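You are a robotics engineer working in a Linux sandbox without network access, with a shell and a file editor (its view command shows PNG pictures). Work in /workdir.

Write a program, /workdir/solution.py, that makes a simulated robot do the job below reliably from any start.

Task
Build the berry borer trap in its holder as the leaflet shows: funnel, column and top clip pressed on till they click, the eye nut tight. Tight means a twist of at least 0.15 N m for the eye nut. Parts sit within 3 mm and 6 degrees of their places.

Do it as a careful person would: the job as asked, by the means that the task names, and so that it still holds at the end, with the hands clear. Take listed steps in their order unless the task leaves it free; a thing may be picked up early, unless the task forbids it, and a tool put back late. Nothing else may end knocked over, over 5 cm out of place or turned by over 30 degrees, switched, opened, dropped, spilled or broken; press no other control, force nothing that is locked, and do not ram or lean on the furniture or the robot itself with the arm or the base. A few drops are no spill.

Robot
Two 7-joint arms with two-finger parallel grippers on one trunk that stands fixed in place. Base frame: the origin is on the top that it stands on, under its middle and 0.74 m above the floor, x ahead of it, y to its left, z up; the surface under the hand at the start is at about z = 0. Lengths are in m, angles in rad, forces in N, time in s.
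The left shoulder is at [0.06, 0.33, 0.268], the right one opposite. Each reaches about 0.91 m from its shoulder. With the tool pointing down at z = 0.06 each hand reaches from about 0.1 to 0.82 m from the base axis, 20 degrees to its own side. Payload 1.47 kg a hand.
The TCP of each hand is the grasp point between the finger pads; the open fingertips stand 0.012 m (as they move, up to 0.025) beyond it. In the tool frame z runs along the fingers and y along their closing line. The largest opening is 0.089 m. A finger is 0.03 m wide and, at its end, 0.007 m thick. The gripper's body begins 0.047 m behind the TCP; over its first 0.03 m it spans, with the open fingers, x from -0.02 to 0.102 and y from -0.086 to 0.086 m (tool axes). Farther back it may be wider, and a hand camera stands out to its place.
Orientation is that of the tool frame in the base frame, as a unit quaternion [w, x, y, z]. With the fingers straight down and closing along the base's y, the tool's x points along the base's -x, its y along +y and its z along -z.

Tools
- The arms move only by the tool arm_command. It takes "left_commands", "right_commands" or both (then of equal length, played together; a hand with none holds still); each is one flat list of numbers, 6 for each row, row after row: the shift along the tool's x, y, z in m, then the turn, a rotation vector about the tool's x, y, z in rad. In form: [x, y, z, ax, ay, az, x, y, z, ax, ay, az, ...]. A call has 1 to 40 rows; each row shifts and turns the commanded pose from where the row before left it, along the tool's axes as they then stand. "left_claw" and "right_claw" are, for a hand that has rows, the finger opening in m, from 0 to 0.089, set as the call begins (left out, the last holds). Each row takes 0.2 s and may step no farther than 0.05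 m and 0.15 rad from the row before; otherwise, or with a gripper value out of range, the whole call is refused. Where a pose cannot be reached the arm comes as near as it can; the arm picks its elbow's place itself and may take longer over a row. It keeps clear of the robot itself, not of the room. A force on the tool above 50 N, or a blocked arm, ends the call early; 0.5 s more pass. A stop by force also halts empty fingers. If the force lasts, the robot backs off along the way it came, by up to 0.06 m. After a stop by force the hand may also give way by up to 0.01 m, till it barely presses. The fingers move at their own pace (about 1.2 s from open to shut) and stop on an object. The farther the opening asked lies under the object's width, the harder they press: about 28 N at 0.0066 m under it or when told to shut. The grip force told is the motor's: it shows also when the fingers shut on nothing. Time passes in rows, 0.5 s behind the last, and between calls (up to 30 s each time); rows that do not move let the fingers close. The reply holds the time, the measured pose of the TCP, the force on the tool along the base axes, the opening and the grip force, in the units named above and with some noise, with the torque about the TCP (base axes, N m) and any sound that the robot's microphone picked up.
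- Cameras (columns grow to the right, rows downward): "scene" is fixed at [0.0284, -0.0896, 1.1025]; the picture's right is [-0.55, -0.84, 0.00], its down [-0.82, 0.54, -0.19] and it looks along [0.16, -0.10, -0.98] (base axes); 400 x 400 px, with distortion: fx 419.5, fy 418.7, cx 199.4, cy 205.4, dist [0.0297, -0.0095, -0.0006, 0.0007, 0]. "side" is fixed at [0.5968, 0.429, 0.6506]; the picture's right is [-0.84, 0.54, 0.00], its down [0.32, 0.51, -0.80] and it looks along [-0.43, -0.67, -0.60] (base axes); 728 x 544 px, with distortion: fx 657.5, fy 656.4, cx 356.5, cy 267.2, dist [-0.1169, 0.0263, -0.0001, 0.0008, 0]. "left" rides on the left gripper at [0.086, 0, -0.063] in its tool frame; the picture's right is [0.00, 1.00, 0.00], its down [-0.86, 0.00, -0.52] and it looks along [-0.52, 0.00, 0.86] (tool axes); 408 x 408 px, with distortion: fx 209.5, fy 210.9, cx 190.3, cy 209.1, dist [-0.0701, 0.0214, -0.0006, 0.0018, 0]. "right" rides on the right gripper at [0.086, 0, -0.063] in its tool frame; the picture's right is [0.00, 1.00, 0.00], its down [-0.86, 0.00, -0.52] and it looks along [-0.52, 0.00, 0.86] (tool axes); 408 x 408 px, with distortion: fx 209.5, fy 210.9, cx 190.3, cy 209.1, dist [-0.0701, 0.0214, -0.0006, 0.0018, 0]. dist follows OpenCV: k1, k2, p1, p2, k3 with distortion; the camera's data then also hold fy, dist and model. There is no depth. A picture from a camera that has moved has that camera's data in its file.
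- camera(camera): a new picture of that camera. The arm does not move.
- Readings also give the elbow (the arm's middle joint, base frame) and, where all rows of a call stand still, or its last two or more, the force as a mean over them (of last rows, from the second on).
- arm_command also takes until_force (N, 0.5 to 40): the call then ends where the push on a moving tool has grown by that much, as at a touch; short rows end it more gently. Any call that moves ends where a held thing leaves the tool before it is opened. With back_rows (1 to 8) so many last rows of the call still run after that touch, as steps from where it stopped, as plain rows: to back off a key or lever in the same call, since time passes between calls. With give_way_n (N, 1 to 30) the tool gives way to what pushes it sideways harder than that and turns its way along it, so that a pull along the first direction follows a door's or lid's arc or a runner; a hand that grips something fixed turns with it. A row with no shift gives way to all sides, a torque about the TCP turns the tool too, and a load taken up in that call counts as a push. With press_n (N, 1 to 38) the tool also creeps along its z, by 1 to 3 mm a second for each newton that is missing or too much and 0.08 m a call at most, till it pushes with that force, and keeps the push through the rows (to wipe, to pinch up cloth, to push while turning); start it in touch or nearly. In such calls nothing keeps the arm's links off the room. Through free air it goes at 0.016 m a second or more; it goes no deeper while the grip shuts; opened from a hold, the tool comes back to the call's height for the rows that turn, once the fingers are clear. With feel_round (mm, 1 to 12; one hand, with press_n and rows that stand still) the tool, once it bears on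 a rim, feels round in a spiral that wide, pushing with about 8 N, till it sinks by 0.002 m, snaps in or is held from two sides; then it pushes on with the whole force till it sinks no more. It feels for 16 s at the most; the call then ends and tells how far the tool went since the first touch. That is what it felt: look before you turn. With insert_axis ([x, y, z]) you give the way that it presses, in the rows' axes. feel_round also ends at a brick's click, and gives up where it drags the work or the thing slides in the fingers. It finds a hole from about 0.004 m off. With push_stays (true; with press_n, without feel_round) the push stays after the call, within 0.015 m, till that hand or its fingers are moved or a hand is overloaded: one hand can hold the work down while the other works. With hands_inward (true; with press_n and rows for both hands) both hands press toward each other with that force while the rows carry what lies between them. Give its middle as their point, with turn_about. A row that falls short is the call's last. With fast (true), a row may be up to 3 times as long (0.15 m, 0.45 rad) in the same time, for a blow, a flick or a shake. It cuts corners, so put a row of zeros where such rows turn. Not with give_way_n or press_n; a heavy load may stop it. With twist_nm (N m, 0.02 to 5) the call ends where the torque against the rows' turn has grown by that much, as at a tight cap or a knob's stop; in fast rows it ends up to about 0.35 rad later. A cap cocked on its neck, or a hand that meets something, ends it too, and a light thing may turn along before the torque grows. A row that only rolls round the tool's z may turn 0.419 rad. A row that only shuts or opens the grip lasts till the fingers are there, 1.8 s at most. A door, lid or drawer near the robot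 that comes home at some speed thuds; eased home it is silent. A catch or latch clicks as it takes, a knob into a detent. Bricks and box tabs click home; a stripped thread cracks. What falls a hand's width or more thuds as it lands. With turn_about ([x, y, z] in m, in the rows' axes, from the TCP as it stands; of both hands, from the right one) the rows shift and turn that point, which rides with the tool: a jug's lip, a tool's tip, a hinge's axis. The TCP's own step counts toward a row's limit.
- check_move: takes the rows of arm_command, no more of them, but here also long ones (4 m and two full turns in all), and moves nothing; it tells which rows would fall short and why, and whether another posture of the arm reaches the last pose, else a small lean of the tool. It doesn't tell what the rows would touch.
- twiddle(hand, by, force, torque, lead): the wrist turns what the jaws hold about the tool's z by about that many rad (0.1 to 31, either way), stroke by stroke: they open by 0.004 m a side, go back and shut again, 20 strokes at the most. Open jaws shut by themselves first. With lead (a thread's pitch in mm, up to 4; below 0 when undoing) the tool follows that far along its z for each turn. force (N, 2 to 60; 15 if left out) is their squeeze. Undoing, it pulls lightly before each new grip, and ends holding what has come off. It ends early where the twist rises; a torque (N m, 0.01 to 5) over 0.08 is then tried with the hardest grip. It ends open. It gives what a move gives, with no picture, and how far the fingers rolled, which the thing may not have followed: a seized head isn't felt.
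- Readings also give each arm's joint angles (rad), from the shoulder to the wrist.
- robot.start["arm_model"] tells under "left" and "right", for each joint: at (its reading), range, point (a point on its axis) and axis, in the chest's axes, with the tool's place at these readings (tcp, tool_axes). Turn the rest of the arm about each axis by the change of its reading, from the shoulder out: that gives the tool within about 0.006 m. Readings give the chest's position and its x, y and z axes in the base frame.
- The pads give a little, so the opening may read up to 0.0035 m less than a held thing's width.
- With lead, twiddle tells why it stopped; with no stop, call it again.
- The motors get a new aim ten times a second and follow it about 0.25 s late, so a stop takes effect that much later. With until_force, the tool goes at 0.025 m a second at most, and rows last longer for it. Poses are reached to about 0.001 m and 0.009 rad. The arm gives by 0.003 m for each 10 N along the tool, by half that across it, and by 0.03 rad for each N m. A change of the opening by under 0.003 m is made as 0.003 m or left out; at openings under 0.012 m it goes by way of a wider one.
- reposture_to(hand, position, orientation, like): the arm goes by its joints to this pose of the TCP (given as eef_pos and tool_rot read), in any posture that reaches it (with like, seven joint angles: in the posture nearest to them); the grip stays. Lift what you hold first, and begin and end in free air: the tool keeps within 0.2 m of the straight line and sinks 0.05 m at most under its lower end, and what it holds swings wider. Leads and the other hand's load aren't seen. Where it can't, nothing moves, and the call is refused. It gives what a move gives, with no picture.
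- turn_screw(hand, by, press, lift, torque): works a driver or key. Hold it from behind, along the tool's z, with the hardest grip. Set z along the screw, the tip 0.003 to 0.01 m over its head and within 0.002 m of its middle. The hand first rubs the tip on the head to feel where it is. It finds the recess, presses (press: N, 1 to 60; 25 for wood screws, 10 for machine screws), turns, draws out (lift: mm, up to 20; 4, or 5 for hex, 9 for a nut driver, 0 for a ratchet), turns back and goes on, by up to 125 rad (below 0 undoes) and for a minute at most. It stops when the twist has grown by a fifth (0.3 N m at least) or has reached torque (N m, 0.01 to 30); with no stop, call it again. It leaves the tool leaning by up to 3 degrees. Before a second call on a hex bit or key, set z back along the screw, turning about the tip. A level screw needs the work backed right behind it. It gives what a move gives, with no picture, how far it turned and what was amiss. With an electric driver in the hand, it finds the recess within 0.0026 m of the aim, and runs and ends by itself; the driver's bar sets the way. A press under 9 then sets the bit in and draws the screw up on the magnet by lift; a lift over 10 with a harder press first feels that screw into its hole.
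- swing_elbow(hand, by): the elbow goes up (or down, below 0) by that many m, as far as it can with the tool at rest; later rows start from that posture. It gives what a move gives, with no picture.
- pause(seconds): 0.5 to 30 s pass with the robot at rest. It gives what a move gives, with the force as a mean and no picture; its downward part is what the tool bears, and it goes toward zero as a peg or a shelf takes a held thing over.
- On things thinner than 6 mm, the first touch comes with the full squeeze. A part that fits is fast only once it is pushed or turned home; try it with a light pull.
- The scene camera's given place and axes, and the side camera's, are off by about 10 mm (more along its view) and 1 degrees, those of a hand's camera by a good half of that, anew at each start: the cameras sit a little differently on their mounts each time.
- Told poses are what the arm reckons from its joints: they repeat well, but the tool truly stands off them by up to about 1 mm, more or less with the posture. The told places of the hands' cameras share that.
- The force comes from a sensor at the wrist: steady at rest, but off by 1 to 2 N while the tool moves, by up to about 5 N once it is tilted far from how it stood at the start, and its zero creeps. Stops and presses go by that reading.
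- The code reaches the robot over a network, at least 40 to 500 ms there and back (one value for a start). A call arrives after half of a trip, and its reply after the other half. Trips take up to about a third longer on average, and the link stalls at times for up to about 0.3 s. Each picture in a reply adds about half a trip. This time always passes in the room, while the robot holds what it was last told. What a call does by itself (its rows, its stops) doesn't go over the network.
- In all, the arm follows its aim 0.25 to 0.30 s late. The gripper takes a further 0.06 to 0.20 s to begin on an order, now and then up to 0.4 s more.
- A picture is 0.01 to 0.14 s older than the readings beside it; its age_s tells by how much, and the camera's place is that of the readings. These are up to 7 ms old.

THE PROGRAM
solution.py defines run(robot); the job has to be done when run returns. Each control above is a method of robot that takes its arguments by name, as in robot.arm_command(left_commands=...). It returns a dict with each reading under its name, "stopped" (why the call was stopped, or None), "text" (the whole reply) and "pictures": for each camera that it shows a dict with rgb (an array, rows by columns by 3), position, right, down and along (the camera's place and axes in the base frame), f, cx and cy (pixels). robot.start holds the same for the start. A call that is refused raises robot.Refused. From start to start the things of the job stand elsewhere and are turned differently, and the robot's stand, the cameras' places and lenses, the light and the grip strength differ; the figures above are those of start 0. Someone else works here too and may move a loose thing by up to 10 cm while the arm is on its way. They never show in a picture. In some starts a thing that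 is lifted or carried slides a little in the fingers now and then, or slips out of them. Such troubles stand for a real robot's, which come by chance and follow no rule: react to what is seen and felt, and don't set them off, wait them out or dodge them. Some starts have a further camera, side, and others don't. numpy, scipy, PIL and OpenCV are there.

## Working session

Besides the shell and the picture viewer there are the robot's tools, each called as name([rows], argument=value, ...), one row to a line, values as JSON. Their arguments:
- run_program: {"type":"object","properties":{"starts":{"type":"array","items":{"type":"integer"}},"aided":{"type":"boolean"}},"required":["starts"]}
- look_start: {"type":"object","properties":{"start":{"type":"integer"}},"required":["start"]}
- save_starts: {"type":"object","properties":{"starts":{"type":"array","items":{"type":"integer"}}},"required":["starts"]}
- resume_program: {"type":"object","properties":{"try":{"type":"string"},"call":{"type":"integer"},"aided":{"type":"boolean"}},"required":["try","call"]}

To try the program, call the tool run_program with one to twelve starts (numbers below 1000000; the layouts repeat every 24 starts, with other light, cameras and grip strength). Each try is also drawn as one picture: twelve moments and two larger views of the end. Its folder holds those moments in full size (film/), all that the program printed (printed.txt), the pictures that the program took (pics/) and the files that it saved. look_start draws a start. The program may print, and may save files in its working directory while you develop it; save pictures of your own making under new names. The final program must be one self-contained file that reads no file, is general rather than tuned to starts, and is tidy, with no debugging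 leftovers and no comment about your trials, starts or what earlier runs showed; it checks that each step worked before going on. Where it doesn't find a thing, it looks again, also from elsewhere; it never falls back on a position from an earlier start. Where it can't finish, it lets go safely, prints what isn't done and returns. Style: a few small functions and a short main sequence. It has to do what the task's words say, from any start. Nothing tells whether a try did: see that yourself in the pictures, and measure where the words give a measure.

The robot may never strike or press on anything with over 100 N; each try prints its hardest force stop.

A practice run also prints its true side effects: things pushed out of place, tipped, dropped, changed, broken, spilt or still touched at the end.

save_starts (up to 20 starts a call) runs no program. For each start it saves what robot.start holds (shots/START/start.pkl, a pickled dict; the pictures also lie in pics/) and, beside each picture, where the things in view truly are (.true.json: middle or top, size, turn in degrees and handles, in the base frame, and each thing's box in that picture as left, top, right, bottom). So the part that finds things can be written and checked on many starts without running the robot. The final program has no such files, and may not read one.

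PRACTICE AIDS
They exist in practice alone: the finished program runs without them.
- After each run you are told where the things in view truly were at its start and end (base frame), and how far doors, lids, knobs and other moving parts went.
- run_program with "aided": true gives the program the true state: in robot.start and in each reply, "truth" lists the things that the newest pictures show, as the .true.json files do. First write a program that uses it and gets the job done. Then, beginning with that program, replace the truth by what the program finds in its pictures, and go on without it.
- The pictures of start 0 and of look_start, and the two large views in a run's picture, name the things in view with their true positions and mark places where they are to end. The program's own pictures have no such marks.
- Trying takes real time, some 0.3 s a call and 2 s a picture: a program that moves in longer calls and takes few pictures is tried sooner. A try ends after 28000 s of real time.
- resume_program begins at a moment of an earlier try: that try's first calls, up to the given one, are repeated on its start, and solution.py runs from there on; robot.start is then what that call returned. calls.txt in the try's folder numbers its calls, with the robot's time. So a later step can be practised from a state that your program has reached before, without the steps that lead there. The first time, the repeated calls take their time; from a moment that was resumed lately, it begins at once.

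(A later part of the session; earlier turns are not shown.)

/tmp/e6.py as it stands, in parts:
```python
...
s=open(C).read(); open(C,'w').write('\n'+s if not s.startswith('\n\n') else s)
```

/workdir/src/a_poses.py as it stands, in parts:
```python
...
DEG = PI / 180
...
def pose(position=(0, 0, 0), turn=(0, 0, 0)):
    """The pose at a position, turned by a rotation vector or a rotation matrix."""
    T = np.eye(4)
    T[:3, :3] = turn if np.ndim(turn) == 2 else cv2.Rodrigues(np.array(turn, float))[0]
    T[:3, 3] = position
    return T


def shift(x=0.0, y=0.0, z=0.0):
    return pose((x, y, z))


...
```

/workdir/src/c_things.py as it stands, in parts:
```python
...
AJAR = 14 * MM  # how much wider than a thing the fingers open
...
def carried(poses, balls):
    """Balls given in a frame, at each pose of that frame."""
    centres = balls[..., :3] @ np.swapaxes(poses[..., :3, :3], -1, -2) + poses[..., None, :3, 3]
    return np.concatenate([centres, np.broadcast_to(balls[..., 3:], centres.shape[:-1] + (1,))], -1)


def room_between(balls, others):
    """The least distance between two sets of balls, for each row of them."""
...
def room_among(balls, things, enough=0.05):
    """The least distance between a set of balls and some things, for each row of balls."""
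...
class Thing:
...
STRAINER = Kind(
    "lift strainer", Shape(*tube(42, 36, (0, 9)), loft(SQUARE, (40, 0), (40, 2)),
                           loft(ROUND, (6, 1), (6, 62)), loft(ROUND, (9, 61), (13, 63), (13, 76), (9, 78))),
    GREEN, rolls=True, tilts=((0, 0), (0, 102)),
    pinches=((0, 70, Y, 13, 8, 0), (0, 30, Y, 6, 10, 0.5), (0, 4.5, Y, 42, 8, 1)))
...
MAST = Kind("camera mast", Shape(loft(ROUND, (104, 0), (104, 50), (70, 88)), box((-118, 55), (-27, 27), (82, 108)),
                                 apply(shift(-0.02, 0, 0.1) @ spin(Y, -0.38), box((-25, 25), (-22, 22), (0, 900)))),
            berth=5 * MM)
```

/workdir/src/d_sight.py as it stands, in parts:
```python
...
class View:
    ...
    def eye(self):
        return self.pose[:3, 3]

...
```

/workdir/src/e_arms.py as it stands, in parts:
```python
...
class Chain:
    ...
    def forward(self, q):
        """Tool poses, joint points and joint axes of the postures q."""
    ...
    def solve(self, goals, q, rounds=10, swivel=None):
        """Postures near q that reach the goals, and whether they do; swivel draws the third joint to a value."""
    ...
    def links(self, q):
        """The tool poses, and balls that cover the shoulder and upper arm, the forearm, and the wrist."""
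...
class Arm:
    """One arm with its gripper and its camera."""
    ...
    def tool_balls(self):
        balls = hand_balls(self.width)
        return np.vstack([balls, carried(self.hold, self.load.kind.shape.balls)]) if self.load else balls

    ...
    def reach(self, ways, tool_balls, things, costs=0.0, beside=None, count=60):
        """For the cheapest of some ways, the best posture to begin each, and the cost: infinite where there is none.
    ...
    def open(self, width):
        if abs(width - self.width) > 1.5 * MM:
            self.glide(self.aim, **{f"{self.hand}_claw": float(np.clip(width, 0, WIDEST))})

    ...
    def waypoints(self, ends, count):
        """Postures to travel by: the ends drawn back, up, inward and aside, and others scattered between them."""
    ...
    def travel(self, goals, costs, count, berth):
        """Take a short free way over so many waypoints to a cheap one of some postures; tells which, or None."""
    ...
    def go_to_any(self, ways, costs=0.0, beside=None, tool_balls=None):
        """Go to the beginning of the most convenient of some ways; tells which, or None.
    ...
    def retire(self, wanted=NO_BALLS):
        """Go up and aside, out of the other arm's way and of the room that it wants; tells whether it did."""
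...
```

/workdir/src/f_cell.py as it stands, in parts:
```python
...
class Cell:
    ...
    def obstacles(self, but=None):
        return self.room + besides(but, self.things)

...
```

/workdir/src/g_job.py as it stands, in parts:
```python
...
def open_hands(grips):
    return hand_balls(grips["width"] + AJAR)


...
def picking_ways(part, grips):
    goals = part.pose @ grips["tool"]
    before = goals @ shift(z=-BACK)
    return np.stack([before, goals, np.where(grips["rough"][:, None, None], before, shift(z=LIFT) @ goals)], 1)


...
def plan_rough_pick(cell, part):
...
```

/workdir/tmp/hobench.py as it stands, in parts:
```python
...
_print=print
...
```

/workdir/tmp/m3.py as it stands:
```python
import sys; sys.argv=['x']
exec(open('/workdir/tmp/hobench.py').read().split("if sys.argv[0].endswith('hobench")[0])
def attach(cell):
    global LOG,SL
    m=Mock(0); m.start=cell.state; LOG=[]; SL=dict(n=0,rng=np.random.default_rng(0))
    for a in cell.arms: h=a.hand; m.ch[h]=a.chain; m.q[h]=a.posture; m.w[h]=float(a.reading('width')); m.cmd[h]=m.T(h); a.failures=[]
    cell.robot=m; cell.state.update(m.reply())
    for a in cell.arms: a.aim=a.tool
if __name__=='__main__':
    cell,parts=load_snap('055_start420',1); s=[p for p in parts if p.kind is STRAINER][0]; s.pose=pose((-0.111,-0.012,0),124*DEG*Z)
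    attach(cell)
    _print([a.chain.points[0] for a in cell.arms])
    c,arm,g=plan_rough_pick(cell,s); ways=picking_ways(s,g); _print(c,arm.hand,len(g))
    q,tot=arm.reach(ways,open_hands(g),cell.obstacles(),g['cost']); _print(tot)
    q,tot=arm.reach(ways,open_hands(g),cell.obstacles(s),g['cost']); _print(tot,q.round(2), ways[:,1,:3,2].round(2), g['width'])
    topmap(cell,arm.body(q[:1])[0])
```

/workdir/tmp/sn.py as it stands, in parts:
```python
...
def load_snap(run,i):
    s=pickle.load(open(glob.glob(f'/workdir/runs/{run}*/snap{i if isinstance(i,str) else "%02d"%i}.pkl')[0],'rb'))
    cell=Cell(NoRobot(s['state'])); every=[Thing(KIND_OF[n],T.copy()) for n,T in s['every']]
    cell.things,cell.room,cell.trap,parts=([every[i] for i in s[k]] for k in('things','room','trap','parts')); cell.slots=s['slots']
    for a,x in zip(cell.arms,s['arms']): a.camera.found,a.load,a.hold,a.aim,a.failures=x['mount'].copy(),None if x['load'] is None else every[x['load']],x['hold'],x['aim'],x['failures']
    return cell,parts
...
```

```bash
cd /workdir && cat src/a_poses.py src/b_shapes.py; cat tmp/m1.py; cat tmp/base2.py | head -30
```

```text
"""Build the berry borer trap in its holder.

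Every thing is a small solid model whose edges are fitted to the pictures of the hand cameras.
One hand sets a part while the other watches from the side, so the part is aligned to its seat
as both are seen; a part that lies the wrong way round is passed from hand to hand.
"""
import copy
import itertools
from dataclasses import dataclass
from functools import cached_property
from operator import itemgetter

import cv2
import numpy as np
from scipy import ndimage
from scipy.sparse.csgraph import dijkstra
from scipy.spatial.distance import cdist
from scipy.spatial.transform import Rotation

PI = np.pi
MM = 0.001
DEG = PI / 180
X, Y, Z = np.eye(3)
FIRST = itemgetter(0)


class Trouble(Exception):
    """A step did not go as planned."""


# ---------------------------------------------------------------- poses (4 x 4 matrices, or stacks of them)

def unit(v):
    return v / np.linalg.norm(v, axis=-1, keepdims=True)


def pose(position=(0, 0, 0), turn=(0, 0, 0)):
    """The pose at a position, turned by a rotation vector or a rotation matrix."""
    T = np.eye(4)
    T[:3, :3] = turn if np.ndim(turn) == 2 else cv2.Rodrigues(np.array(turn, float))[0]
    T[:3, 3] = position
    return T


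def shift(x=0.0, y=0.0, z=0.0):
    return pose((x, y, z))


def spin(axis, angle):
    return pose(turn=axis * angle)


def spins(count):
    return np.array([spin(Z, 2 * PI * k / count) for k in range(count)])


inv = np.linalg.inv


def apply(T, points):
    return points @ T[:3, :3].T + T[:3, 3]


def turn_of(T):
    return Rotation.from_matrix(T[..., :3, :3]).as_rotvec()


def lean_of(T, upright=Z):
    """The angle between a pose's z axis and a direction."""
    return np.arccos(np.clip(T[..., :3, 2] @ upright, -1, 1))


def gap(A, B):
    """Distance and angle between two poses."""
    distance, chord = np.linalg.norm((A - B)[..., :3, 3], axis=-1), np.linalg.norm((A - B)[..., :3, :3], axis=(-2, -1))
    return distance, 2 * np.arcsin(np.minimum(chord / 8 ** 0.5, 1))


def is_near(A, B):
    """Whether a hand may go from one pose to another without a new plan."""
    distance, angle = gap(A, B)
    return distance < 0.02 and angle < 0.2


def between(A, B, share):
    """The pose that share of the straight way from A to B."""
    return pose(A[:3, 3] + share * (B[:3, 3] - A[:3, 3]), (A @ pose(turn=share * turn_of(inv(A) @ B)))[:3, :3])


DOWN = spin(X, PI)


# ---------------------------------------------------------------- solids

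def polygon(corners):
    angles = np.arange(corners) * 2 * PI / corners
    return np.c_[np.cos(angles), np.sin(angles)] / 2


SQUARE, ROUND, DISC = np.array([[1, -1], [1, 1], [-1, 1], [-1, -1]]) / 2, polygon(24), polygon(48)


def loft(outline, *levels):
    """A convex solid: an outline, scaled and lifted by each (size, z) of levels. Sizes in mm."""
    return np.array([np.c_[outline * size, np.full(len(outline), z)] for size, z in levels]) * MM


def box(x, y, z):
    """A box between the given bounds, in mm."""
    return loft(SQUARE * [x[1] - x[0], y[1] - y[0]] + [sum(x) / 2, sum(y) / 2], (1, z[0]), (1, z[1]))


def fourfold(*solids):
    return [apply(turn, solid) for turn in spins(4) for solid in solids]


def tube(outer, inner, z):
    return fourfold(box((inner / 2, outer / 2), (-outer / 2, outer / 2), z))


def hoop(radius, thickness, z):
    """A ring that stands in the x-z plane, as twelve straight pieces."""
    section = loft(polygon(12), (thickness, 0))[0] + radius * MM * X
    sections = [apply(shift(z=z * MM) @ spin(Y, -k * PI / 6), section) for k in range(13)]
    return [np.array(pair) for pair in zip(sections, sections[1:])]


def bounding_planes(solid):
    """The planes (normal, offset) of a solid's bottom, its sides and its top."""
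    ahead = np.roll(solid, -1, 1)
    sides = np.cross(ahead[:-1] - solid[1:], ahead[1:] - solid[:-1]).reshape(-1, 3)
    caps = np.cross(solid[[0, -1], 1] - solid[[0, -1], 0], solid[[0, -1], 2] - solid[[0, -1], 1])
    normals = unit(np.vstack([-caps[0], sides, caps[1]]))
    return np.c_[normals, (normals @ solid.reshape(-1, 3).T).max(1)]


def edges_of(solid):
    """Each edge as (from, to, index of one face, index of the other)."""
    rings, corners = solid.shape[:2]

    def face(ring, corner):
        return min(1 + ring * corners + corner % corners, 1 + (rings - 1) * corners) if ring >= 0 else 0

    for ring, corner in itertools.product(range(rings), range(corners)):
        yield solid[ring, corner], solid[ring, (corner + 1) % corners], face(ring - 1, corner), face(ring, corner)
        if ring < rings - 1:
            yield solid[ring, corner], solid[ring + 1, corner], face(ring, corner - 1), face(ring, corner)


class Shape:
    """A union of convex solids."""

    def __init__(self, *solids):
        self.solids = solids
        planes = [bounding_planes(solid) for solid in solids]
        self.normals, self.offsets = np.vstack(planes)[:, :3], np.vstack(planes)[:, 3]
        self.starts = np.cumsum([0] + [len(p) for p in planes[:-1]])
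        self.corners = np.vstack([solid.reshape(-1, 3) for solid in solids])
        self.low, self.high = self.corners.min(0), self.corners.max(0)
        self.middle, self.radius = (self.low + self.high) / 2, np.linalg.norm(self.high - self.low) / 2

    def box_distance(self, points):
        x, y, z = outside = np.abs(points - self.middle).T - (self.high - self.middle)[:, None]
        return np.sqrt((np.maximum(outside, 0) ** 2).sum(0)) + np.minimum(np.maximum(x, np.maximum(y, z)), 0)

    def distance(self, points):
        """A close lower bound of each point's distance, below zero inside."""
        return np.maximum.reduceat(points @ self.normals.T - self.offsets, self.starts, axis=1).min(1)

    def hides(self, points, eye, margin):
        """Whether the shape, grown by a margin, lies between each point and the eye."""
        rate = (eye - points) @ self.normals.T + 1e-12
        share = (self.offsets + margin - points @ self.normals.T) / rate
        enter = np.maximum.reduceat(np.where(rate < 0, share, 0), self.starts, axis=1)
        leave = np.minimum.reduceat(np.where(rate > 0, share, 1), self.starts, axis=1)
        return (np.maximum(enter, 0) < np.minimum(leave, 1)).any(1)

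    @cached_property
    def edges(self):
        """Points along the free edges, each with its edge's direction and the normals of its two faces."""
        samples = []
        for solid, start in zip(self.solids, self.starts):
            for a, b, i, j in edges_of(solid):
                count = max(1, round(np.linalg.norm(b - a) / (1 * MM + self.radius / 40)))
                faces = self.normals[start + i], self.normals[start + j]
                samples += [(a + (b - a) * (k + 0.5) / count, unit(b - a), *faces) for k in range(count)]
        points, _, first, second = samples = np.array(samples).transpose(1, 0, 2)
        free = [self.distance(points + 0.2 * MM * (one - 0.4 * other)) > 0
                for one, other in ((first, second), (second, first))]
        return samples[:, free[0] & free[1]]

    def outline(self, eye):
        """The edge points that show from the eye as a contour or a sharp crease, and their directions."""
        points, along, first, second = self.edges
        a, b = ((eye - points) * first).sum(1), ((eye - points) * second).sum(1)
        crease = (np.minimum(a, b) > 0) & ((first * second).sum(1) < 0.5)
        index = np.flatnonzero((a * b < 0) | crease)
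        index = index[~self.hides(points[index], eye, -0.1 * MM)]
        return points[index], along[index]

    @cached_property
    def filling(self):
        """Points spread through the inside."""
        points = np.random.default_rng(0).uniform(self.low, self.high, (4000, 3))
        return points[self.distance(points) < 0][:60]

    @cached_property
    def balls(self):
        """Balls (x, y, z, radius) that cover the shape."""
        points = np.vstack([self.corners, self.edges[0]])
        cells = np.unique(np.floor((points - self.middle) / (0.3 * self.radius)), axis=0, return_inverse=True)[1]
        groups = [points[cells.ravel() == cell] for cell in range(cells.max() + 1)]
        return np.array([(*g.mean(0), np.linalg.norm(g - g.mean(0), axis=1).max()) for g in groups])
exec(open('/workdir/tmp/sn.py').read())
cell,parts=load_snap('055_start418',11); mast=[Thing(MAST,np.eye(4))]
nut=[p for p in parts if p.kind is NUT][0]; print(nut.middle,nut.pose[:3,2])
L=[json.loads(l) for l in open('runs/055_start418/legs.txt')]; seen=set()
print('hand-mast links-mast hand-ownfore hand-ownupper hand-ownbase hh hl lh ll')
for d in L[-330:]:
    if 'refused' not in d: continue
    i=d['hand']=='right'; arm=cell.arms[i]; o=arm.other; q=np.array(d['like'])[None]
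    T,u,fo,w=arm.chain.links(q); h=carried(T,hand_balls(d['w'][i]))
    To,uo,foo,wo=o.chain.links(np.array(d[o.hand])[None]); ho=carried(To,hand_balls(d['w'][1-i]))[0]
    lo=np.vstack([uo[0],foo[0],wo[0],o.chain.base]); ls=np.concatenate([u,fo,w],1)
    r=np.array([room_among(h,mast,0.2)+0.005,room_among(ls,mast,0.2)+0.005,room_between(h,fo[:,:3]),room_between(h,u),room_between(h,arm.chain.base),room_between(h,ho),room_between(h,lo),room_between(ls,ho),room_between(ls,lo),room_between(w,u),room_between(w,arm.chain.base)])[:,0]
    k=(i,)+tuple(q[0].round(1))
    if k not in seen: seen.add(k); print(d['hand'],q[0].round(2),T[0,:3,3].round(3),T[0,:3,2].round(2),(r*1000).astype(int))
import sys,glob,json,os,pickle,time
for f in sorted(glob.glob(os.environ.get('SRC','/workdir/src')+'/[a-y]_*.py')): exec(compile(open(f).read(),f,'exec'))
np.set_printoptions(precision=4,suppress=True,linewidth=170)
KINDS=[v for v in list(globals().values()) if isinstance(v,Kind)]
def runlog(n,name='log.pkl'): return pickle.load(open(glob.glob(f'/workdir/runs/{n}*/{name}')[0],'rb'))
exec(open('/workdir/dev/truth.py').read())
def overlay(v,things,others=None,scale=2,crop=None,rot=True,label=''):
    im=cv2.resize((255*(np.clip(v.image[:,:,::-1],0,255)/255.)**0.8).astype(np.uint8),None,fx=scale,fy=scale,interpolation=cv2.INTER_CUBIC)
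    for t in things:
        for u in v.outline(t,things if others is None else others)[1]: cv2.circle(im,tuple(int(round(8*((x+0.5)*scale-0.5))) for x in u),6,(255,255,0),-1,shift=3)
    if crop is not None:
        c=v.project(np.array(crop[0])[None])[0][0]; r=crop[1]; im=cv2.getRectSubPix(im,(int(2*r*scale),)*2,tuple(map(float,(c+0.5)*scale)))
    if rot and v.pose[2,1]>0: im=im[::-1,::-1]
    im=im.copy(); cv2.putText(im,str(label),(3,14),0,0.45,(0,255,255),1); return im
def montage(ims,cols,out='/tmp/a.png'):
    H=max(i.shape[0] for i in ims); W=max(i.shape[1] for i in ims)
    ims=[cv2.copyMakeBorder(i,0,H-i.shape[0],0,W-i.shape[1],0) for i in ims]
    while len(ims)%cols: ims.append(np.zeros_like(ims[0]))
    cv2.imwrite(out,np.vstack([np.hstack(ims[i:i+cols]) for i in range(0,len(ims),cols)]))
```

```bash
cd /workdir && export OMP_NUM_THREADS=1 OPENBLAS_NUM_THREADS=1 && cat > tmp/m4.py <<'EOF'
exec(open('/workdir/tmp/m3.py').read().split("if __name__")[0])
cell,parts=load_snap('055_start420',1); s=[p for p in parts if p.kind is STRAINER][0]; s.pose=pose((-0.111,-0.012,0),124*DEG*Z)
attach(cell)
for a in cell.arms: a.retire()
c,arm,g=plan_rough_pick(cell,s); ways=picking_ways(s,g)
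_print(arm.posture, arm.chain.low, arm.chain.high, arm.chain.axes[0])
_tr=Arm.travel
def tr(self,goals,costs,count,berth):
    t=time.time(); r=_tr(self,goals,costs,count,berth); _print(self.hand,'travel',goals.round(2),count,berth,r,time.time()-t); return r
Arm.travel=tr
arm.open(g['width'].min()+AJAR)
_print(arm.go_to_any(ways,g['cost'],tool_balls=open_hands(g)))
EOF
python3 tmp/m4.py; grep -i refus runs/055_start418/trace.txt | head -5 | cut -c1-400
```

```text
[-0.7854 -0.6014 -0.0001  2.2309  0.      1.5119 -1.5708] [-3.0543 -1.1    -3.0543  0.35   -3.0543  0.15   -3.0543] [3.0543 2.0595 3.0543 3.1591 3.0543 3.1067 3.0543] [0. 0. 1.]
right travel [[ 2.47 -0.16  0.    2.74 -0.99  0.73  2.23]
 [ 2.52  0.09  0.    2.42 -0.65  1.01  2.46]
 [ 2.1   0.39  0.6   2.25 -0.91  1.4   2.78]
 [ 2.51 -0.3   0.    3.06 -1.86  0.72  2.66]] 45 0.025 None 0.3592674732208252
left travel [[-0.9  -0.88  0.38  1.78  0.35  2.17 -0.71]] 45 0.025 0 0.01680445671081543
right travel [[ 2.47 -0.16  0.    2.74 -0.99  0.73  2.23]
 [ 2.52  0.09  0.    2.42 -0.65  1.01  2.46]
 [ 2.1   0.39  0.6   2.25 -0.91  1.4   2.78]
 [ 2.51 -0.3   0.    3.06 -1.86  0.72  2.66]] 220 0.01 None 1.6428539752960205
None
   REFUSED reposture_to right pick>go_to_any>make_room>retire>go it found no way there; nothing moved
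   REFUSED reposture_to right pick>go_to_any>make_room>retire>go it found no way there; nothing moved
   REFUSED reposture_to right pick>go_to_any>make_room>retire>go it found no way there; nothing moved
   REFUSED reposture_to right pick>go_to_any>make_room>retire>go it found no way there; nothing moved
   REFUSED reposture_to right pick>go_to_any>make_room>retire>go it found no way there; nothing moved
```

```bash
cd /workdir && export OMP_NUM_THREADS=1 OPENBLAS_NUM_THREADS=1 && cat >> tmp/m4.py <<'EOF'
_lf=Arm.leg_is_free; REC=[]
def lf(self,a,b,ends,rooms_at,berth):
    r=_lf(self,a,b,ends,rooms_at,berth); REC.append((a,b,r)); lf.last=(ends,rooms_at,berth); return r
Arm.leg_is_free=lf
q,tot=arm.reach(ways,open_hands(g),cell.obstacles(),g['cost'])
arm.travel(q,tot,220,0.01)
ends,rooms_at,berth=lf.last; _print(ends); _print(len(REC),sum(r for *_,r in REC))
for a,b,r in REC[::20]: 
    qq=np.linspace(a,b,40); rr=rooms_at(qq)[:,0]
    _print(a.round(1),b.round(1),r,(rr[::4]*1000).astype(int))
EOF
python3 tmp/m4.py | tail -45
```

```text
 [ 2.52  0.09  0.    2.42 -0.65  1.01  2.46]
 [ 2.54 -0.02  0.    2.58 -0.8   0.89  2.36]
 [ 2.47 -0.16  0.    2.74 -0.99  0.73  2.23]
 [ 2.51 -0.3   0.    3.06 -1.86  0.72  2.66]] 220 0.01 None 1.3510668277740479
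[[ 0.272  -0.5421  0.35    0.0433  0.1872]
 [-0.1714 -0.0475  0.071   0.0036  0.1432]
 [-0.1859 -0.0568  0.0705  0.0027  0.1461]
 [-0.1653 -0.0446  0.0862  0.0073  0.1687]
 [-0.1581 -0.0551  0.0861  0.0026  0.1842]
 [-0.1399 -0.0549  0.0878  0.0069  0.1909]
 [-0.1082 -0.0814  0.0701  0.0068  0.2476]]
660 108
[-0.8 -0.6 -0.   2.2  0.   1.5 -1.6] [ 2.5 -0.2  0.   2.7 -1.   0.7  2.2] False [ 43  30  33  47  50  50  50  50 -48 -33]
[-0.6 -0.5  0.   2.  -0.1  1.5 -1.4] [ 2.5 -0.   0.   2.6 -0.8  0.9  2.4] False [ 48  48  50  50  50  50  50   1 -71 -15]
[ 0.5 -0.4  0.2  1.8 -0.4  1.7 -0.2] [ 2.5  0.1  0.   2.4 -0.7  1.   2.5] False [ 50  50  50  50  -6 -49 -62 -47 -64 -21]
[-0.8 -0.6 -0.   2.2  0.   1.5 -1.6] [ 0.6 -0.2  0.5  1.9 -0.3  1.7  0.6] True [43 41 41 45 50 50 50 50 50 50]
[-0.8 -0.5 -0.   2.1 -0.   1.6 -1.6] [ 2.5  0.1  0.   2.4 -0.7  1.   2.5] False [ 50  50  50  50  50  50  50   2 -37 -37]
[ 1.  -0.1 -0.6  2.2 -0.7  1.8  0.4] [ 2.5  0.1  0.   2.4 -0.7  1.   2.5] False [ 50  50  50  50  50  47   6 -50 -65 -33]
[-0.8 -0.6 -0.   2.2  0.   1.5 -1.6] [-0.7 -0.5 -0.3  2.1 -0.   1.6 -1.5] True [43 42 42 41 41 40 40 39 39 39]
[-0.8 -0.6 -0.   2.2  0.   1.5 -1.6] [-0.8 -0.6  0.1  2.   0.   1.8 -1.5] True [43 43 43 43 43 43 43 44 44 44]
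[-0.8 -0.6 -0.   2.2  0.   1.5 -1.6] [-0.8 -0.6 -0.1  2.  -0.   1.7 -1.6] True [43 43 43 42 42 42 42 42 42 41]
[-0.8 -0.6 -0.   2.2  0.   1.5 -1.6] [-0.8 -0.6 -0.   2.  -0.   1.8 -1.6] True [43 43 43 43 43 43 42 42 42 42]
[-0.8 -0.6 -0.1  2.1 -0.1  1.6 -1.7] [ 2.5 -0.   0.   2.6 -0.8  0.9  2.4] False [ 44  35  42  50  50  50  50  22 -58 -21]
[ 0.4 -0.4  0.2  1.7 -0.3  2.1 -0.2] [ 2.1  0.4  0.6  2.2 -0.9  1.4  2.8] False [ 50  50  50  45 -31 -84 -63 -68 -37  -6]
[ 0.2 -0.2  0.5  2.2 -0.3  1.5  0. ] [ 2.5  0.1  0.   2.4 -0.7  1.   2.5] False [ 50  50  50  50  28  -3 -16 -71 -55 -20]
[-0.8 -0.5  0.1  1.9  0.   1.7 -1.5] [ 2.1  0.4  0.6  2.2 -0.9  1.4  2.8] False [ 50  50  50  50  50  50  30 -27 -76 -15]
[ 0.  -0.4  0.   2.6 -0.   1.8 -0.3] [ 2.5 -0.3  0.   3.1 -1.9  0.7  2.7] False [ 14  32  50  50  47  44  25   8 -26 -15]
[-0.1 -0.5  0.1  1.9 -0.3  1.7 -0.8] [ 2.1  0.4  0.6  2.2 -0.9  1.4  2.8] False [ 29  50  50  50  50  26 -38 -49 -57 -15]
[-0.8 -0.3 -0.   1.8 -0.   1.7 -1.6] [ 2.1  0.4  0.6  2.2 -0.9  1.4  2.8] False [ 50  50  50  50  50  50  50 -24 -66 -20]
[-0.8 -0.7  0.   2.   0.   1.8 -1.6] [ 2.5 -0.3  0.   3.1 -1.9  0.7  2.7] False [ 27   8   6  19  43  50  50  35  -9 -36]
[-0.8 -0.7  0.1  2.3  0.   1.6 -1.5] [ 2.5  0.1  0.   2.4 -0.7  1.   2.5] False [ 21  11  21  46  50  50  50   2 -44 -31]
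[ 0.4 -0.4 -0.   2.3 -0.3  1.7 -0.4] [ 2.1  0.4  0.6  2.2 -0.9  1.4  2.8] False [ 50  50  50  50  50  28  -9 -89 -34 -13]
[ 0.5  0.5 -0.1  1.6 -0.5  2.4 -0.3] [ 2.1  0.4  0.6  2.2 -0.9  1.4  2.8] False [ 49  43  22  28  45 -21 -11 -85 -63  -4]
[-0.1 -0.5  0.1  1.9 -0.2  1.7 -0.7] [ 2.1  0.4  0.6  2.2 -0.9  1.4  2.8] False [ 27  50  50  50  50   4 -52 -54 -49 -11]
[-0.6 -0.5  0.1  2.2  0.   1.7 -1.1] [ 2.1  0.4  0.6  2.2 -0.9  1.4  2.8] False [ 48  50  50  50  50  50  38  -3 -85 -17]
[-0.5 -0.4 -0.1  1.7 -0.1  1.6 -1.9] [ 2.5 -0.2  0.   2.7 -1.   0.7  2.2] False [ 50  50  50  50  50  50  50   8 -59 -24]
[-0.7 -0.6 -0.3  1.9  0.4  1.8 -1.3] [ 2.5  0.1  0.   2.4 -0.7  1.   2.5] False [ 17  18  35  50  50  50  50   1 -20 -43]
[-0.6 -0.4  0.8  1.9 -0.2  2.3 -1.5] [ 2.1  0.4  0.6  2.2 -0.9  1.4  2.8] False [ 50  50  50  50  50   6 -37 -62 -49  -9]
[-0.1 -0.5  0.1  1.9 -0.2  1.7 -0.7] [ 2.1  0.4  0.6  2.2 -0.9  1.4  2.8] False [ 27  50  50  50  50  12 -46 -51 -56 -14]
[-0.7 -0.3  0.3  1.5 -0.1  1.9 -1.7] [ 2.1  0.4  0.6  2.2 -0.9  1.4  2.8] False [ 50  50  50  50  50  50 -13 -55 -76 -20]
[-0.2 -0.4 -0.3  2.  -1.   1.  -0.9] [ 2.1  0.4  0.6  2.2 -0.9  1.4  2.8] False [ 50  50  50  50  50  50   2  -8 -79 -23]
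[-0.8 -0.3 -0.   1.8 -0.   1.7 -1.6] [ 2.5 -0.2  0.   2.7 -1.   0.7  2.2] False [ 50  50  50  50  50  50  50  22 -47 -29]
[ 0.1 -0.3 -0.3  0.9 -0.3  2.6 -1.3] [ 2.5  0.1  0.   2.4 -0.7  1.   2.5] False [  16   49   50   50   50   50  -47 -108  -69  -40]
[-0.7 -0.5  0.2  1.7  0.1  1.7 -1.5] [ 2.5 -0.   0.   2.6 -0.8  0.9  2.4] False [ 50  47  50  50  50  50  20 -30 -63 -13]
[-1.  -0.5 -0.1  1.6  0.1  1.8 -1.3] [ 2.5 -0.   0.   2.6 -0.8  0.9  2.4] False [ 50  50  50  50  50  50  50  -2 -39 -20]
```

```bash
cd /workdir && export OMP_NUM_THREADS=1 OPENBLAS_NUM_THREADS=1 && cat > tmp/m5.py <<'EOF'
exec(open('/workdir/tmp/m3.py').read().split("if __name__")[0])
cell,parts=load_snap('055_start420',1); s=[p for p in parts if p.kind is STRAINER][0]; s.pose=pose((-0.111,-0.012,0),124*DEG*Z)
attach(cell)
for a in cell.arms: a.retire()
c,arm,g=plan_rough_pick(cell,s); ways=picking_ways(s,g)
arm.open(g['width'].min()+AJAR)
_lf=Arm.leg_is_free
def lf(self,a,b,ends,rooms_at,berth):
    lf.last=(ends,rooms_at,berth); return _lf(self,a,b,ends,rooms_at,berth)
Arm.leg_is_free=lf
q,tot=arm.reach(ways,open_hands(g),cell.obstacles(),g['cost'])
arm.travel(q,tot,20,0.01)
ends,rooms_at,berth=lf.last
for rep in range(3):
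    nodes=np.vstack([arm.posture,q]); w=arm.waypoints(nodes,220); nodes=np.vstack([nodes,w[rooms_at(w)[:,0]>0.01]]); N=len(nodes)
    lev={i:0 for i in range(1,7)}; front=list(lev)
    for d in range(1,4):
        new=[j for j in range(N) if j not in lev and any(_lf(arm,nodes[i],nodes[j],ends,rooms_at,berth) for i in front)]
        lev.update({j:d for j in new}); front=new; _print(N,d,len(new),0 in lev)
        if 0 in lev: break
EOF
python3 tmp/m5.py | tail -45
```

```text
156 1 0 False
156 2 0 False
156 3 0 False
151 1 1 False
151 2 0 False
151 3 0 False
153 1 2 False
153 2 1 False
153 3 0 False
```

```bash
cd /workdir && export OMP_NUM_THREADS=1 OPENBLAS_NUM_THREADS=1 && sed -n '1,/^ends,rooms_at/p' tmp/m5.py > tmp/m6.py && cat >> tmp/m6.py <<'EOF'
def comps(qq):
    T,upper,fore,wrist=arm.chain.links(qq); hand=np.concatenate([wrist,carried(T,arm.tool_balls())],1); moving=np.concatenate([upper[:,2:],fore,hand],1)
    d={t.name[:6]:room_among(moving,[t])[0] for t in cell.obstacles()}
    d.update(ob=room_between(hand,arm.chain.base)[0],up=room_between(hand,upper)[0],fo=room_between(hand[:,3:],fore[:,:3])[0]+0.03)
    m=Thing(MAST,np.eye(4)); d.update(m_fore=room_among(fore,[m])[0],m_wr=room_among(wrist,[m])[0])
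    return {k:int(v*1000) for k,v in d.items() if v<0.03}
for k in (0,2,4):
    T=arm.chain.forward(q[k:k+1])[0][0]; _print(k,T[:3,:3].T.round(2).tolist(),comps(q[k:k+1]))
    for name,G in (('up5',shift(z=.05)@T),('up14',shift(z=.14)@T),('back7',T@shift(z=-.07)),('b12u10',shift(z=.1)@T@shift(z=-.12)),('y-5',shift(y=-.05)@T),('y-8u3',shift(y=-.08,z=.03)@T)):
        qq,good=arm.chain.solve(G[None],q[k:k+1]); _print('  ',name,good,comps(qq),_lf(arm,q[k],qq[0],ends,rooms_at,berth))
EOF
python3 tmp/m6.py | tail -45
```

```text
0 [[0.54, 0.31, 0.78], [0.5, -0.87, 0.0], [0.68, 0.39, -0.62]] {'whatev': 3, 'camera': 28}
   up5 [ True] {'whatev': -17, 'camera': 28} False
   up14 [ True] {'whatev': -17, 'camera': 3} False
   back7 [ True] {'whatev': -13} False
   b12u10 [ True] {'whatev': -44} False
   y-5 [ True] {'whatev': -19} False
   y-8u3 [ True] {'whatev': -26} False
2 [[0.71, 0.41, 0.56], [0.5, -0.87, -0.0], [0.49, 0.28, -0.83]] {'whatev': 7, 'camera': 18, 'm_wr': 29}
   up5 [ True] {'whatev': -5, 'camera': 0} False
   up14 [ True] {'whatev': 1, 'camera': -22} False
   back7 [ True] {'whatev': -12, 'camera': 29} False
   b12u10 [ True] {'whatev': -35, 'camera': 11} False
   y-5 [ True] {'whatev': -20, 'camera': 27} False
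   y-8u3 [ True] {'whatev': -16} False
4 [[0.41, 0.71, 0.56], [0.87, -0.5, -0.0], [0.28, 0.49, -0.83]] {'whatev': 9, 'camera': 6}
   up5 [ True] {'whatev': 10, 'camera': -11} False
   up14 [ True] {'whatev': 20, 'camera': -24} False
   back7 [ True] {'whatev': -2, 'camera': 9} False
   b12u10 [ True] {'whatev': -31} False
   y-5 [ True] {'whatev': 4, 'camera': 25} False
   y-8u3 [ True] {'whatev': -29} False
```

```bash
cd /workdir; grep -l "BEHIND" runs/*/solution.py | head -3; for f in $(grep -l "^BEHIND" runs/*/solution.py); do grep -A1 "^BEHIND" $f | tr '\n' ' '; echo; done | uniq -c
```

```text
runs/033_start127/solution.py
runs/034_start129/solution.py
runs/034_start130/solution.py
     36 BEHIND = Kind("whatever is behind the shoulders", Shape(*[box((-500, -170), y, (0, 2000)) for y in ((-900, -300), (300, 900))])) CLUTTER = Kind("whatever is not yet found", Shape(box((250, 2000), (-2000, 2000), (0, 280)))) 
     44 BEHIND = Kind("whatever is behind the shoulders",               Shape(*[box((-500, -170), y, (0, 2000)) for y in ((-900, -300), (300, 900))])) 
```

View /workdir/runs/053_start420/film.png

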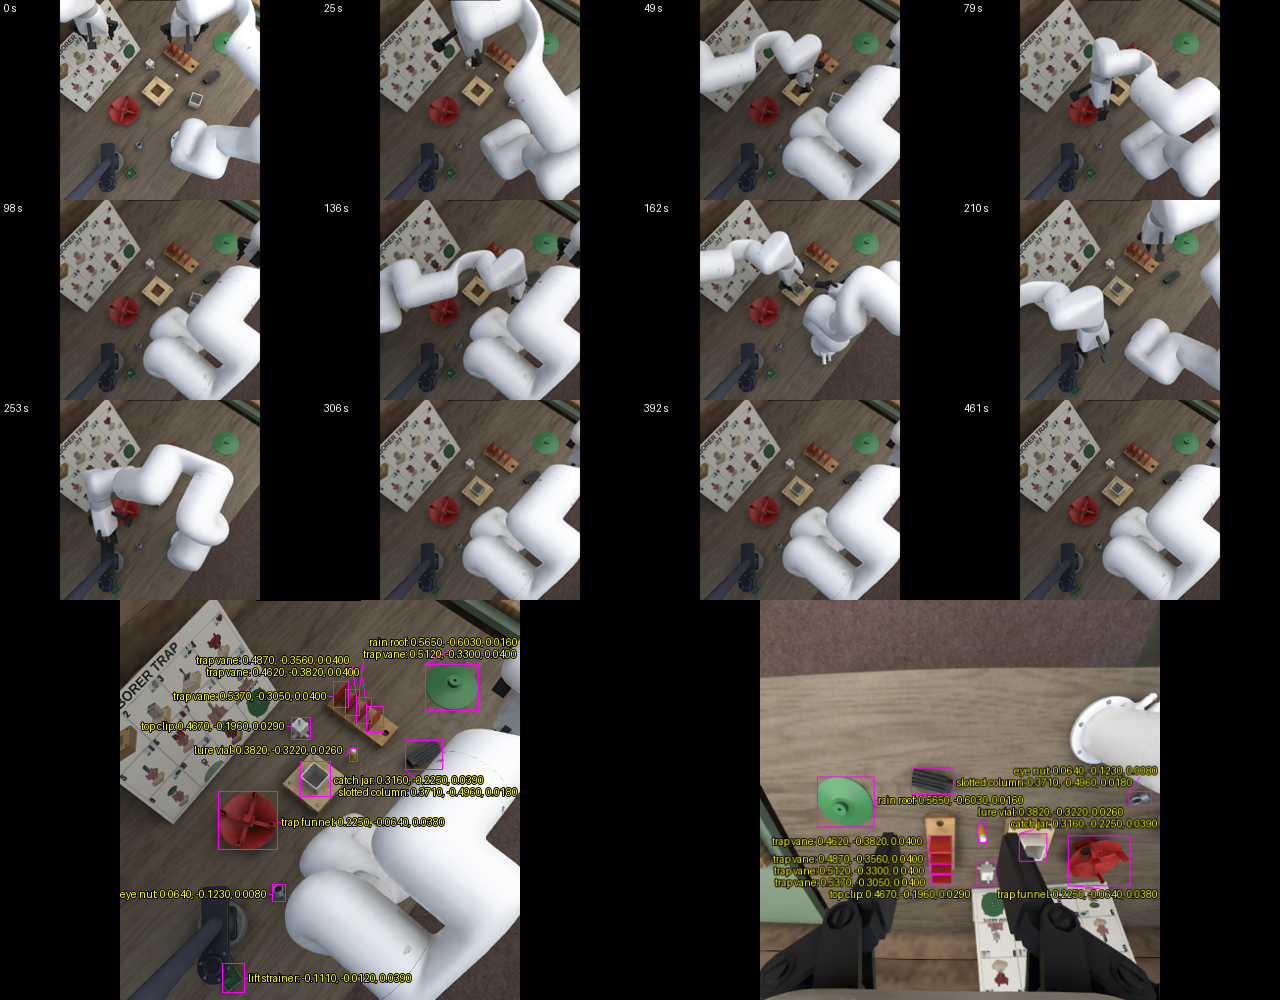

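```bash
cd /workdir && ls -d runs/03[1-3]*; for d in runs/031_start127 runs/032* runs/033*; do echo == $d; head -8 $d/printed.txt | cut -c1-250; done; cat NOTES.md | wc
```

```text
runs/031_start117
runs/031_start118
runs/031_start119
runs/031_start120
runs/031_start121
runs/031_start122
runs/031_start123
runs/031_start124
runs/031_start125
runs/031_start126
runs/031_start127
runs/031_start128
runs/032_start117
runs/033_start127
== runs/031_start127
== runs/032_start117
2
2
3
== runs/033_start127
the eye nut catches 6 mm above its seat
     16     374    2100
```

```bash
cd /workdir && grep -i -h "stopped\|blocked\|force on" runs/031_start1*/trace.txt | grep -v "push on\|torque" | cut -c1-260 | head -20; cat runs/031_start1*/printed.txt | cut -c1-200 | sort | uniq -c | sort -rn | head -20
```

```text
52 arm_co R present>hand_over>put_down>touch>_dev_steer {'until_force': 3, 'rows': '40:[-0.2, -0.7, 99.6][0.0, -0.0, -0.0]'} t117 p[159.9, 25.9, 61.2] w49.9 F[0.2, -0.3, 0.4] stopped in row 37 (right hand): FORCE
77 arm_co R lower>touch>_dev_steer {'until_force': 3, 'rows': '21:[0.2, 0.1, 30.8][-0.1, 0.0, 0.1]'} t157 p[496.9, -42.0, 73.0] w49.9 F[-0.3, -0.6, 0.3] stopped in row 21 (right hand): FORCE
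104 arm_co R lower>touch>_dev_steer {'until_force': 3, 'rows': '3:[-0.2, 0.0, 4.2][0.1, 0.0, 0.1]'} t201 p[496.5, -41.4, 99.6] w12.8 F[0.2, 0.1, -0.5] stopped in row 3 (right hand): FORCE
131 arm_co R lower>touch>_dev_steer {'until_force': 3, 'rows': '11:[-0.0, 0.2, 16.1][0.0, 0.1, 0.0]'} t247 p[496.0, -40.9, 137.8] w17.2 F[-0.2, 0.0, 0.1] stopped in row 11 (right hand): FORCE
136 arm_co R press_home>touch>_dev_steer {'until_force': 4, 'rows': '22:[-0.1, -0.1, 32.1][-0.0, -0.1, 0.0]'} t256 p[496.5, -40.8, 153.8] w0.0 F[-0.5, -0.3, 0.5] stopped in row 20 (right hand): FORCE
150 repost R present>go>_dev_steer  t281 p[675.8, -129.2, 142.1] w0.0 F[-0.4, 0.0, -0.1] stopped (right hand): the held thing left the tool; the commanded pose is now the measured one
385 repost L seek>look_round>look_at>go>_dev_steer  t1232 p[369.0, 240.6, 258.8] w88.9 F[0.6, -0.2, 0.5] the left forearm leant on something, up to 50 N | hardest press of base, trunk or arm so far: 45 N | stops so far: 1 | stopped (left hand): the arm was blo
!! the left arm was stopped on its way (stopped (left hand): the arm was blocked; the commanded pose is now the measured one)
432 repost L seek>look_round>look_at>go_to_any>make_room>retire>go>_dev_steer  t1416 p[337.1, 221.2, 321.2] w88.9 F[0.9, -0.5, 1.0] the left forearm leant on something, up to 44 N | hardest press of base, trunk or arm so far: 45 N | stops so far: 2 | stopped (
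!! the left arm was stopped on its way (stopped (left hand): the arm was blocked (forearm on something outside); the commanded pose is now the measured one)
!! Stopped: the column could not be handled. Not done: column, vane, vane, vane, vane, lure vial, top clip, rain roof, eye nut.
59 arm_co R lower>touch>_dev_steer {'until_force': 3, 'rows': '21:[7.9, 0.1, 30.1][0.1, -0.0, -0.0]'} t150 p[264.0, -146.5, 66.9] w49.9 F[0.3, 0.4, 0.6] stopped in row 21 (right hand): FORCE
86 arm_co R lower>touch>_dev_steer {'until_force': 3, 'rows': '3:[-0.1, -0.0, 4.3][0.0, -0.0, -0.0]'} t202 p[263.7, -145.9, 98.2] w12.8 F[0.2, 0.5, 0.3] stopped in row 3 (right hand): FORCE
111 arm_co R lower>touch>_dev_steer {'until_force': 3, 'rows': '11:[0.1, -0.1, 16.1][-0.0, 0.0, 0.1]'} t245 p[262.8, -146.6, 137.0] w17.3 F[0.4, 0.3, 1.1] stopped in row 11 (right hand): FORCE
116 arm_co R press_home>touch>_dev_steer {'until_force': 4, 'rows': '22:[-0.0, -0.2, 32.1][0.0, 0.1, 0.0]'} t255 p[263.2, -145.3, 153.2] w0.0 F[0.4, 0.8, 0.6] stopped in row 20 (right hand): FORCE
133 arm_co R pick>_dev_steer {'rows': '3:[-2.0, 3.4, -66.0][-0.9, -0.6, -0.6]'} t287 p[383.8, -249.8, 67.8] w21.1 F[-0.2, 0.5, 0.5] stopped in row 3 (right hand): the held thing left the tool; the commanded pose is now the measured one
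168 arm_co R lower>touch>_dev_steer {'until_force': 3, 'rows': '17:[21.0, 0.1, 12.0][-0.1, -0.1, 0.1]'} t368 p[274.7, -145.3, 178.0] w36.0 F[0.6, 1.0, 1.6] stopped in row 16 (right hand): FORCE
175 arm_co L press_home>touch>_dev_steer {'until_force': 4, 'rows': '22:[0.3, -0.4, 31.8][0.0, 0.0, 0.1]'} t383 p[262.7, -147.2, 221.4] w9.9 F[0.3, -0.1, 0.4] stopped in row 21 (left hand): FORCE
177 arm_co L press_home>move>_dev_steer {'rows': '2:[0.1, 0.8, -49.0][0.0, 0.0, 0.1]'} t388 p[262.9, -145.4, 240.3] w9.9 F[0.0, 0.1, -0.4] stopped in row 2 (left hand): the held thing left the tool; the commanded pose is now the measured one
203 arm_co R lower>touch>_dev_steer {'until_force': 3, 'rows': '13:[-0.0, 0.1, 19.4][-0.1, 0.1, -0.0]'} t438 p[266.9, -183.3, 177.5] w2.9 F[0.7, 0.5, 0.7] stopped in row 13 (right hand): FORCE
      3 the vane could not be passed to the other hand
      3 the column is nowhere to be seen
      3 the column is not where it was
      2 the vane is not where it was
      2 the vane catches 22 mm above its seat
      2 the right hand got no hold of the vane
      2 the right hand got no hold of the column
      2 the left hand got no hold of the column
      2 the catch jar could not be passed to the other hand
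      1 the vane catches 26 mm above its seat
      1 the top clip is not where it was
      1 the left arm was stopped on its way (stopped (left hand): the arm was blocked; the commanded pose is now the measured one)
      1 the left arm was stopped on its way (stopped (left hand): the arm was blocked (forearm on something outside); the commanded pose is now the measured one)
      1 Stopped: the column could not be handled. Not done: column, vane, vane, vane, vane, lure vial, top clip, rain roof, eye nut.
```

View /workdir/runs/031_start127/film.png

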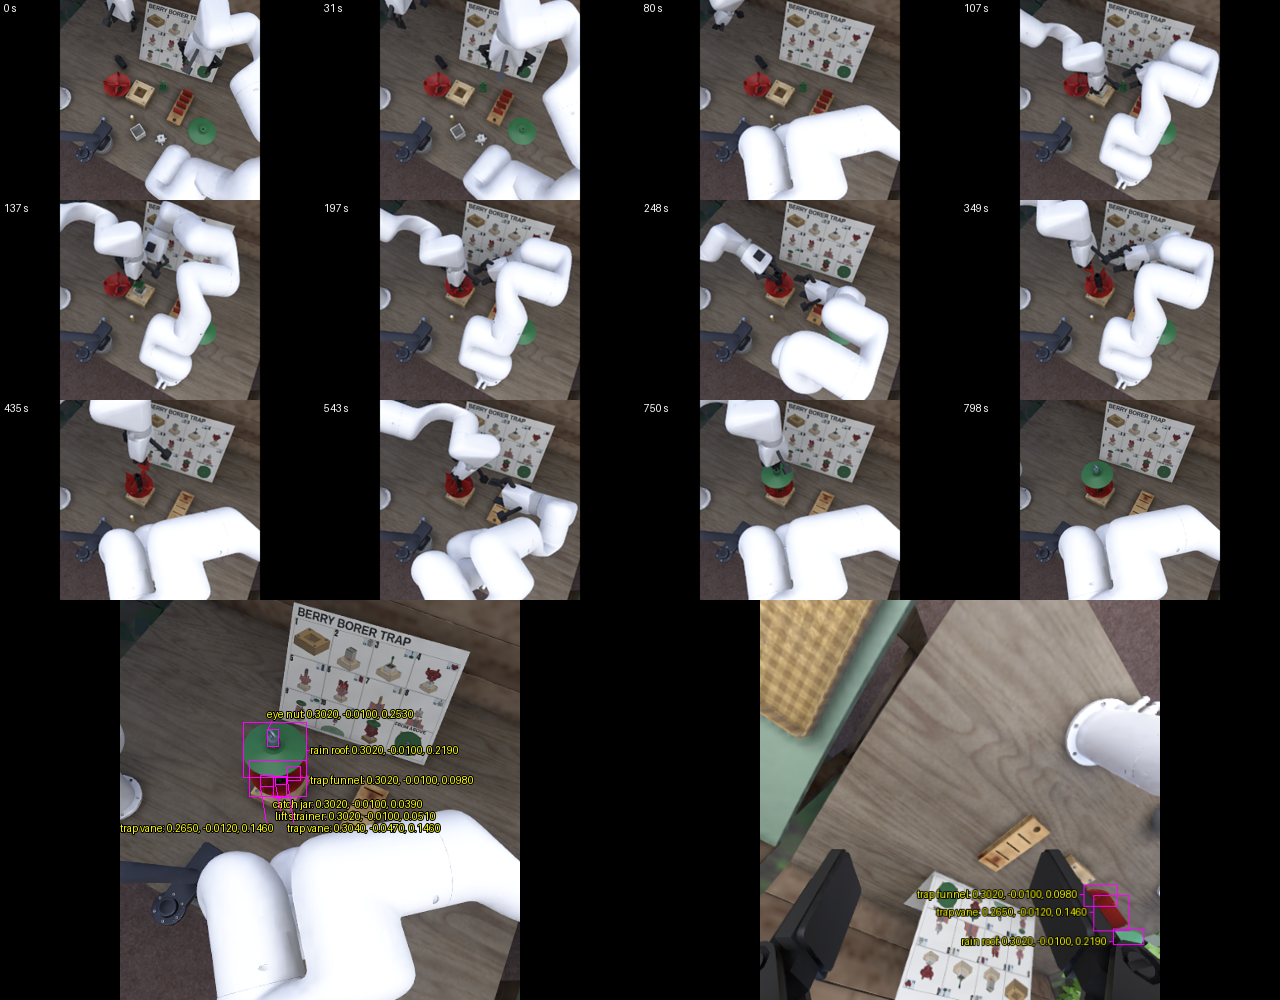

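```bash
cd /workdir && export OMP_NUM_THREADS=1 OPENBLAS_NUM_THREADS=1 && grep -l "forearm leant" runs/*/trace.txt; ls runs/031_start117 | grep -v case | head -30; ls runs/032_start117 runs/032_start117/pics | head -40; tail -30 runs/032_start117/solution.py | cut -c1-200
```

```text
runs/031_start117/trace.txt
calls.txt
film
film.png
legs.txt
pics
printed.txt
snap00.pkl
snap01.pkl
snap02.pkl
snap03.pkl
snapend.pkl
solution.py
trace.txt
runs/032_start117:
calls.txt
film
film.png
legs.txt
pics
printed.txt
solution.py
trace.txt

runs/032_start117/pics:
000_left.json
000_left.png
000_right.json
000_right.png
000_scene.json
000_scene.png
000_side.json
000_side.png
023_right.json
023_right.png
035_right.json
035_right.png
039_right.json
039_right.png
    if DEV['stop'] == i:
        if DEV['after']: DEV['after'](cell, step, part)
        raise Halt
    return _mount(cell, step, part)
_print = print
def print(*a, **k):
    _print(*a, **k)
    if 'file' not in k: log('!!', *a)
def run(robot):
    tap = Tap(robot)
    if DEV['resume']:
        folder, i, *end = DEV['resume']
        DEV['snap'] = pickle.load(open(glob.glob(f'/workdir/runs/{folder}*/snap' + ('end' if end else f'{i:02d}') + '.pkl')[0], 'rb'))
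        tap.start = dict(DEV['snap']['state'], **robot.start); DEV['n'] = DEV['snap']['n']; DEV['step'] = i
        if i: globals()['clear_holder'] = lambda *a: None
    try: _run(tap)
    except Halt: pass
    except Exception:
        log(traceback.format_exc()); raise
    finally:
        log(f"== END calls {DEV['n']} cpu {time.process_time() - DEV['t0']:.0f}")
        if 'cell' in DEV: pickle.dump(snapshot(DEV['cell']), open('snapend.pkl', 'wb'))
def _run(robot):
    cell = Cell(robot); L, R = cell.arms
    for arm in cell.arms: arm.glide(shift(z=0.42 - arm.tool[2, 3]) @ arm.aim)
    for eye, target in (((0.3, -0.15, 0.55), (-0.2, 0.4, 0.5)), ((0.3, -0.25, 0.6), (0.4, 0.5, 0.55)), ((0.5, -0.3, 0.55), (-0.3, -0.5, 0.5))):
        eye, target = np.array(eye), np.array(target); z = unit(target - eye); x = unit(np.cross(z, Z))
        T = pose(eye, np.c_[x, np.cross(z, x), z]) @ spins(4) @ spin(X, 0.2) @ inv(CAMERA)
        print(R.go_to_any(T[:, None], np.array([0, 2, 1, 2.]), beside=L.body())); R.look()
```

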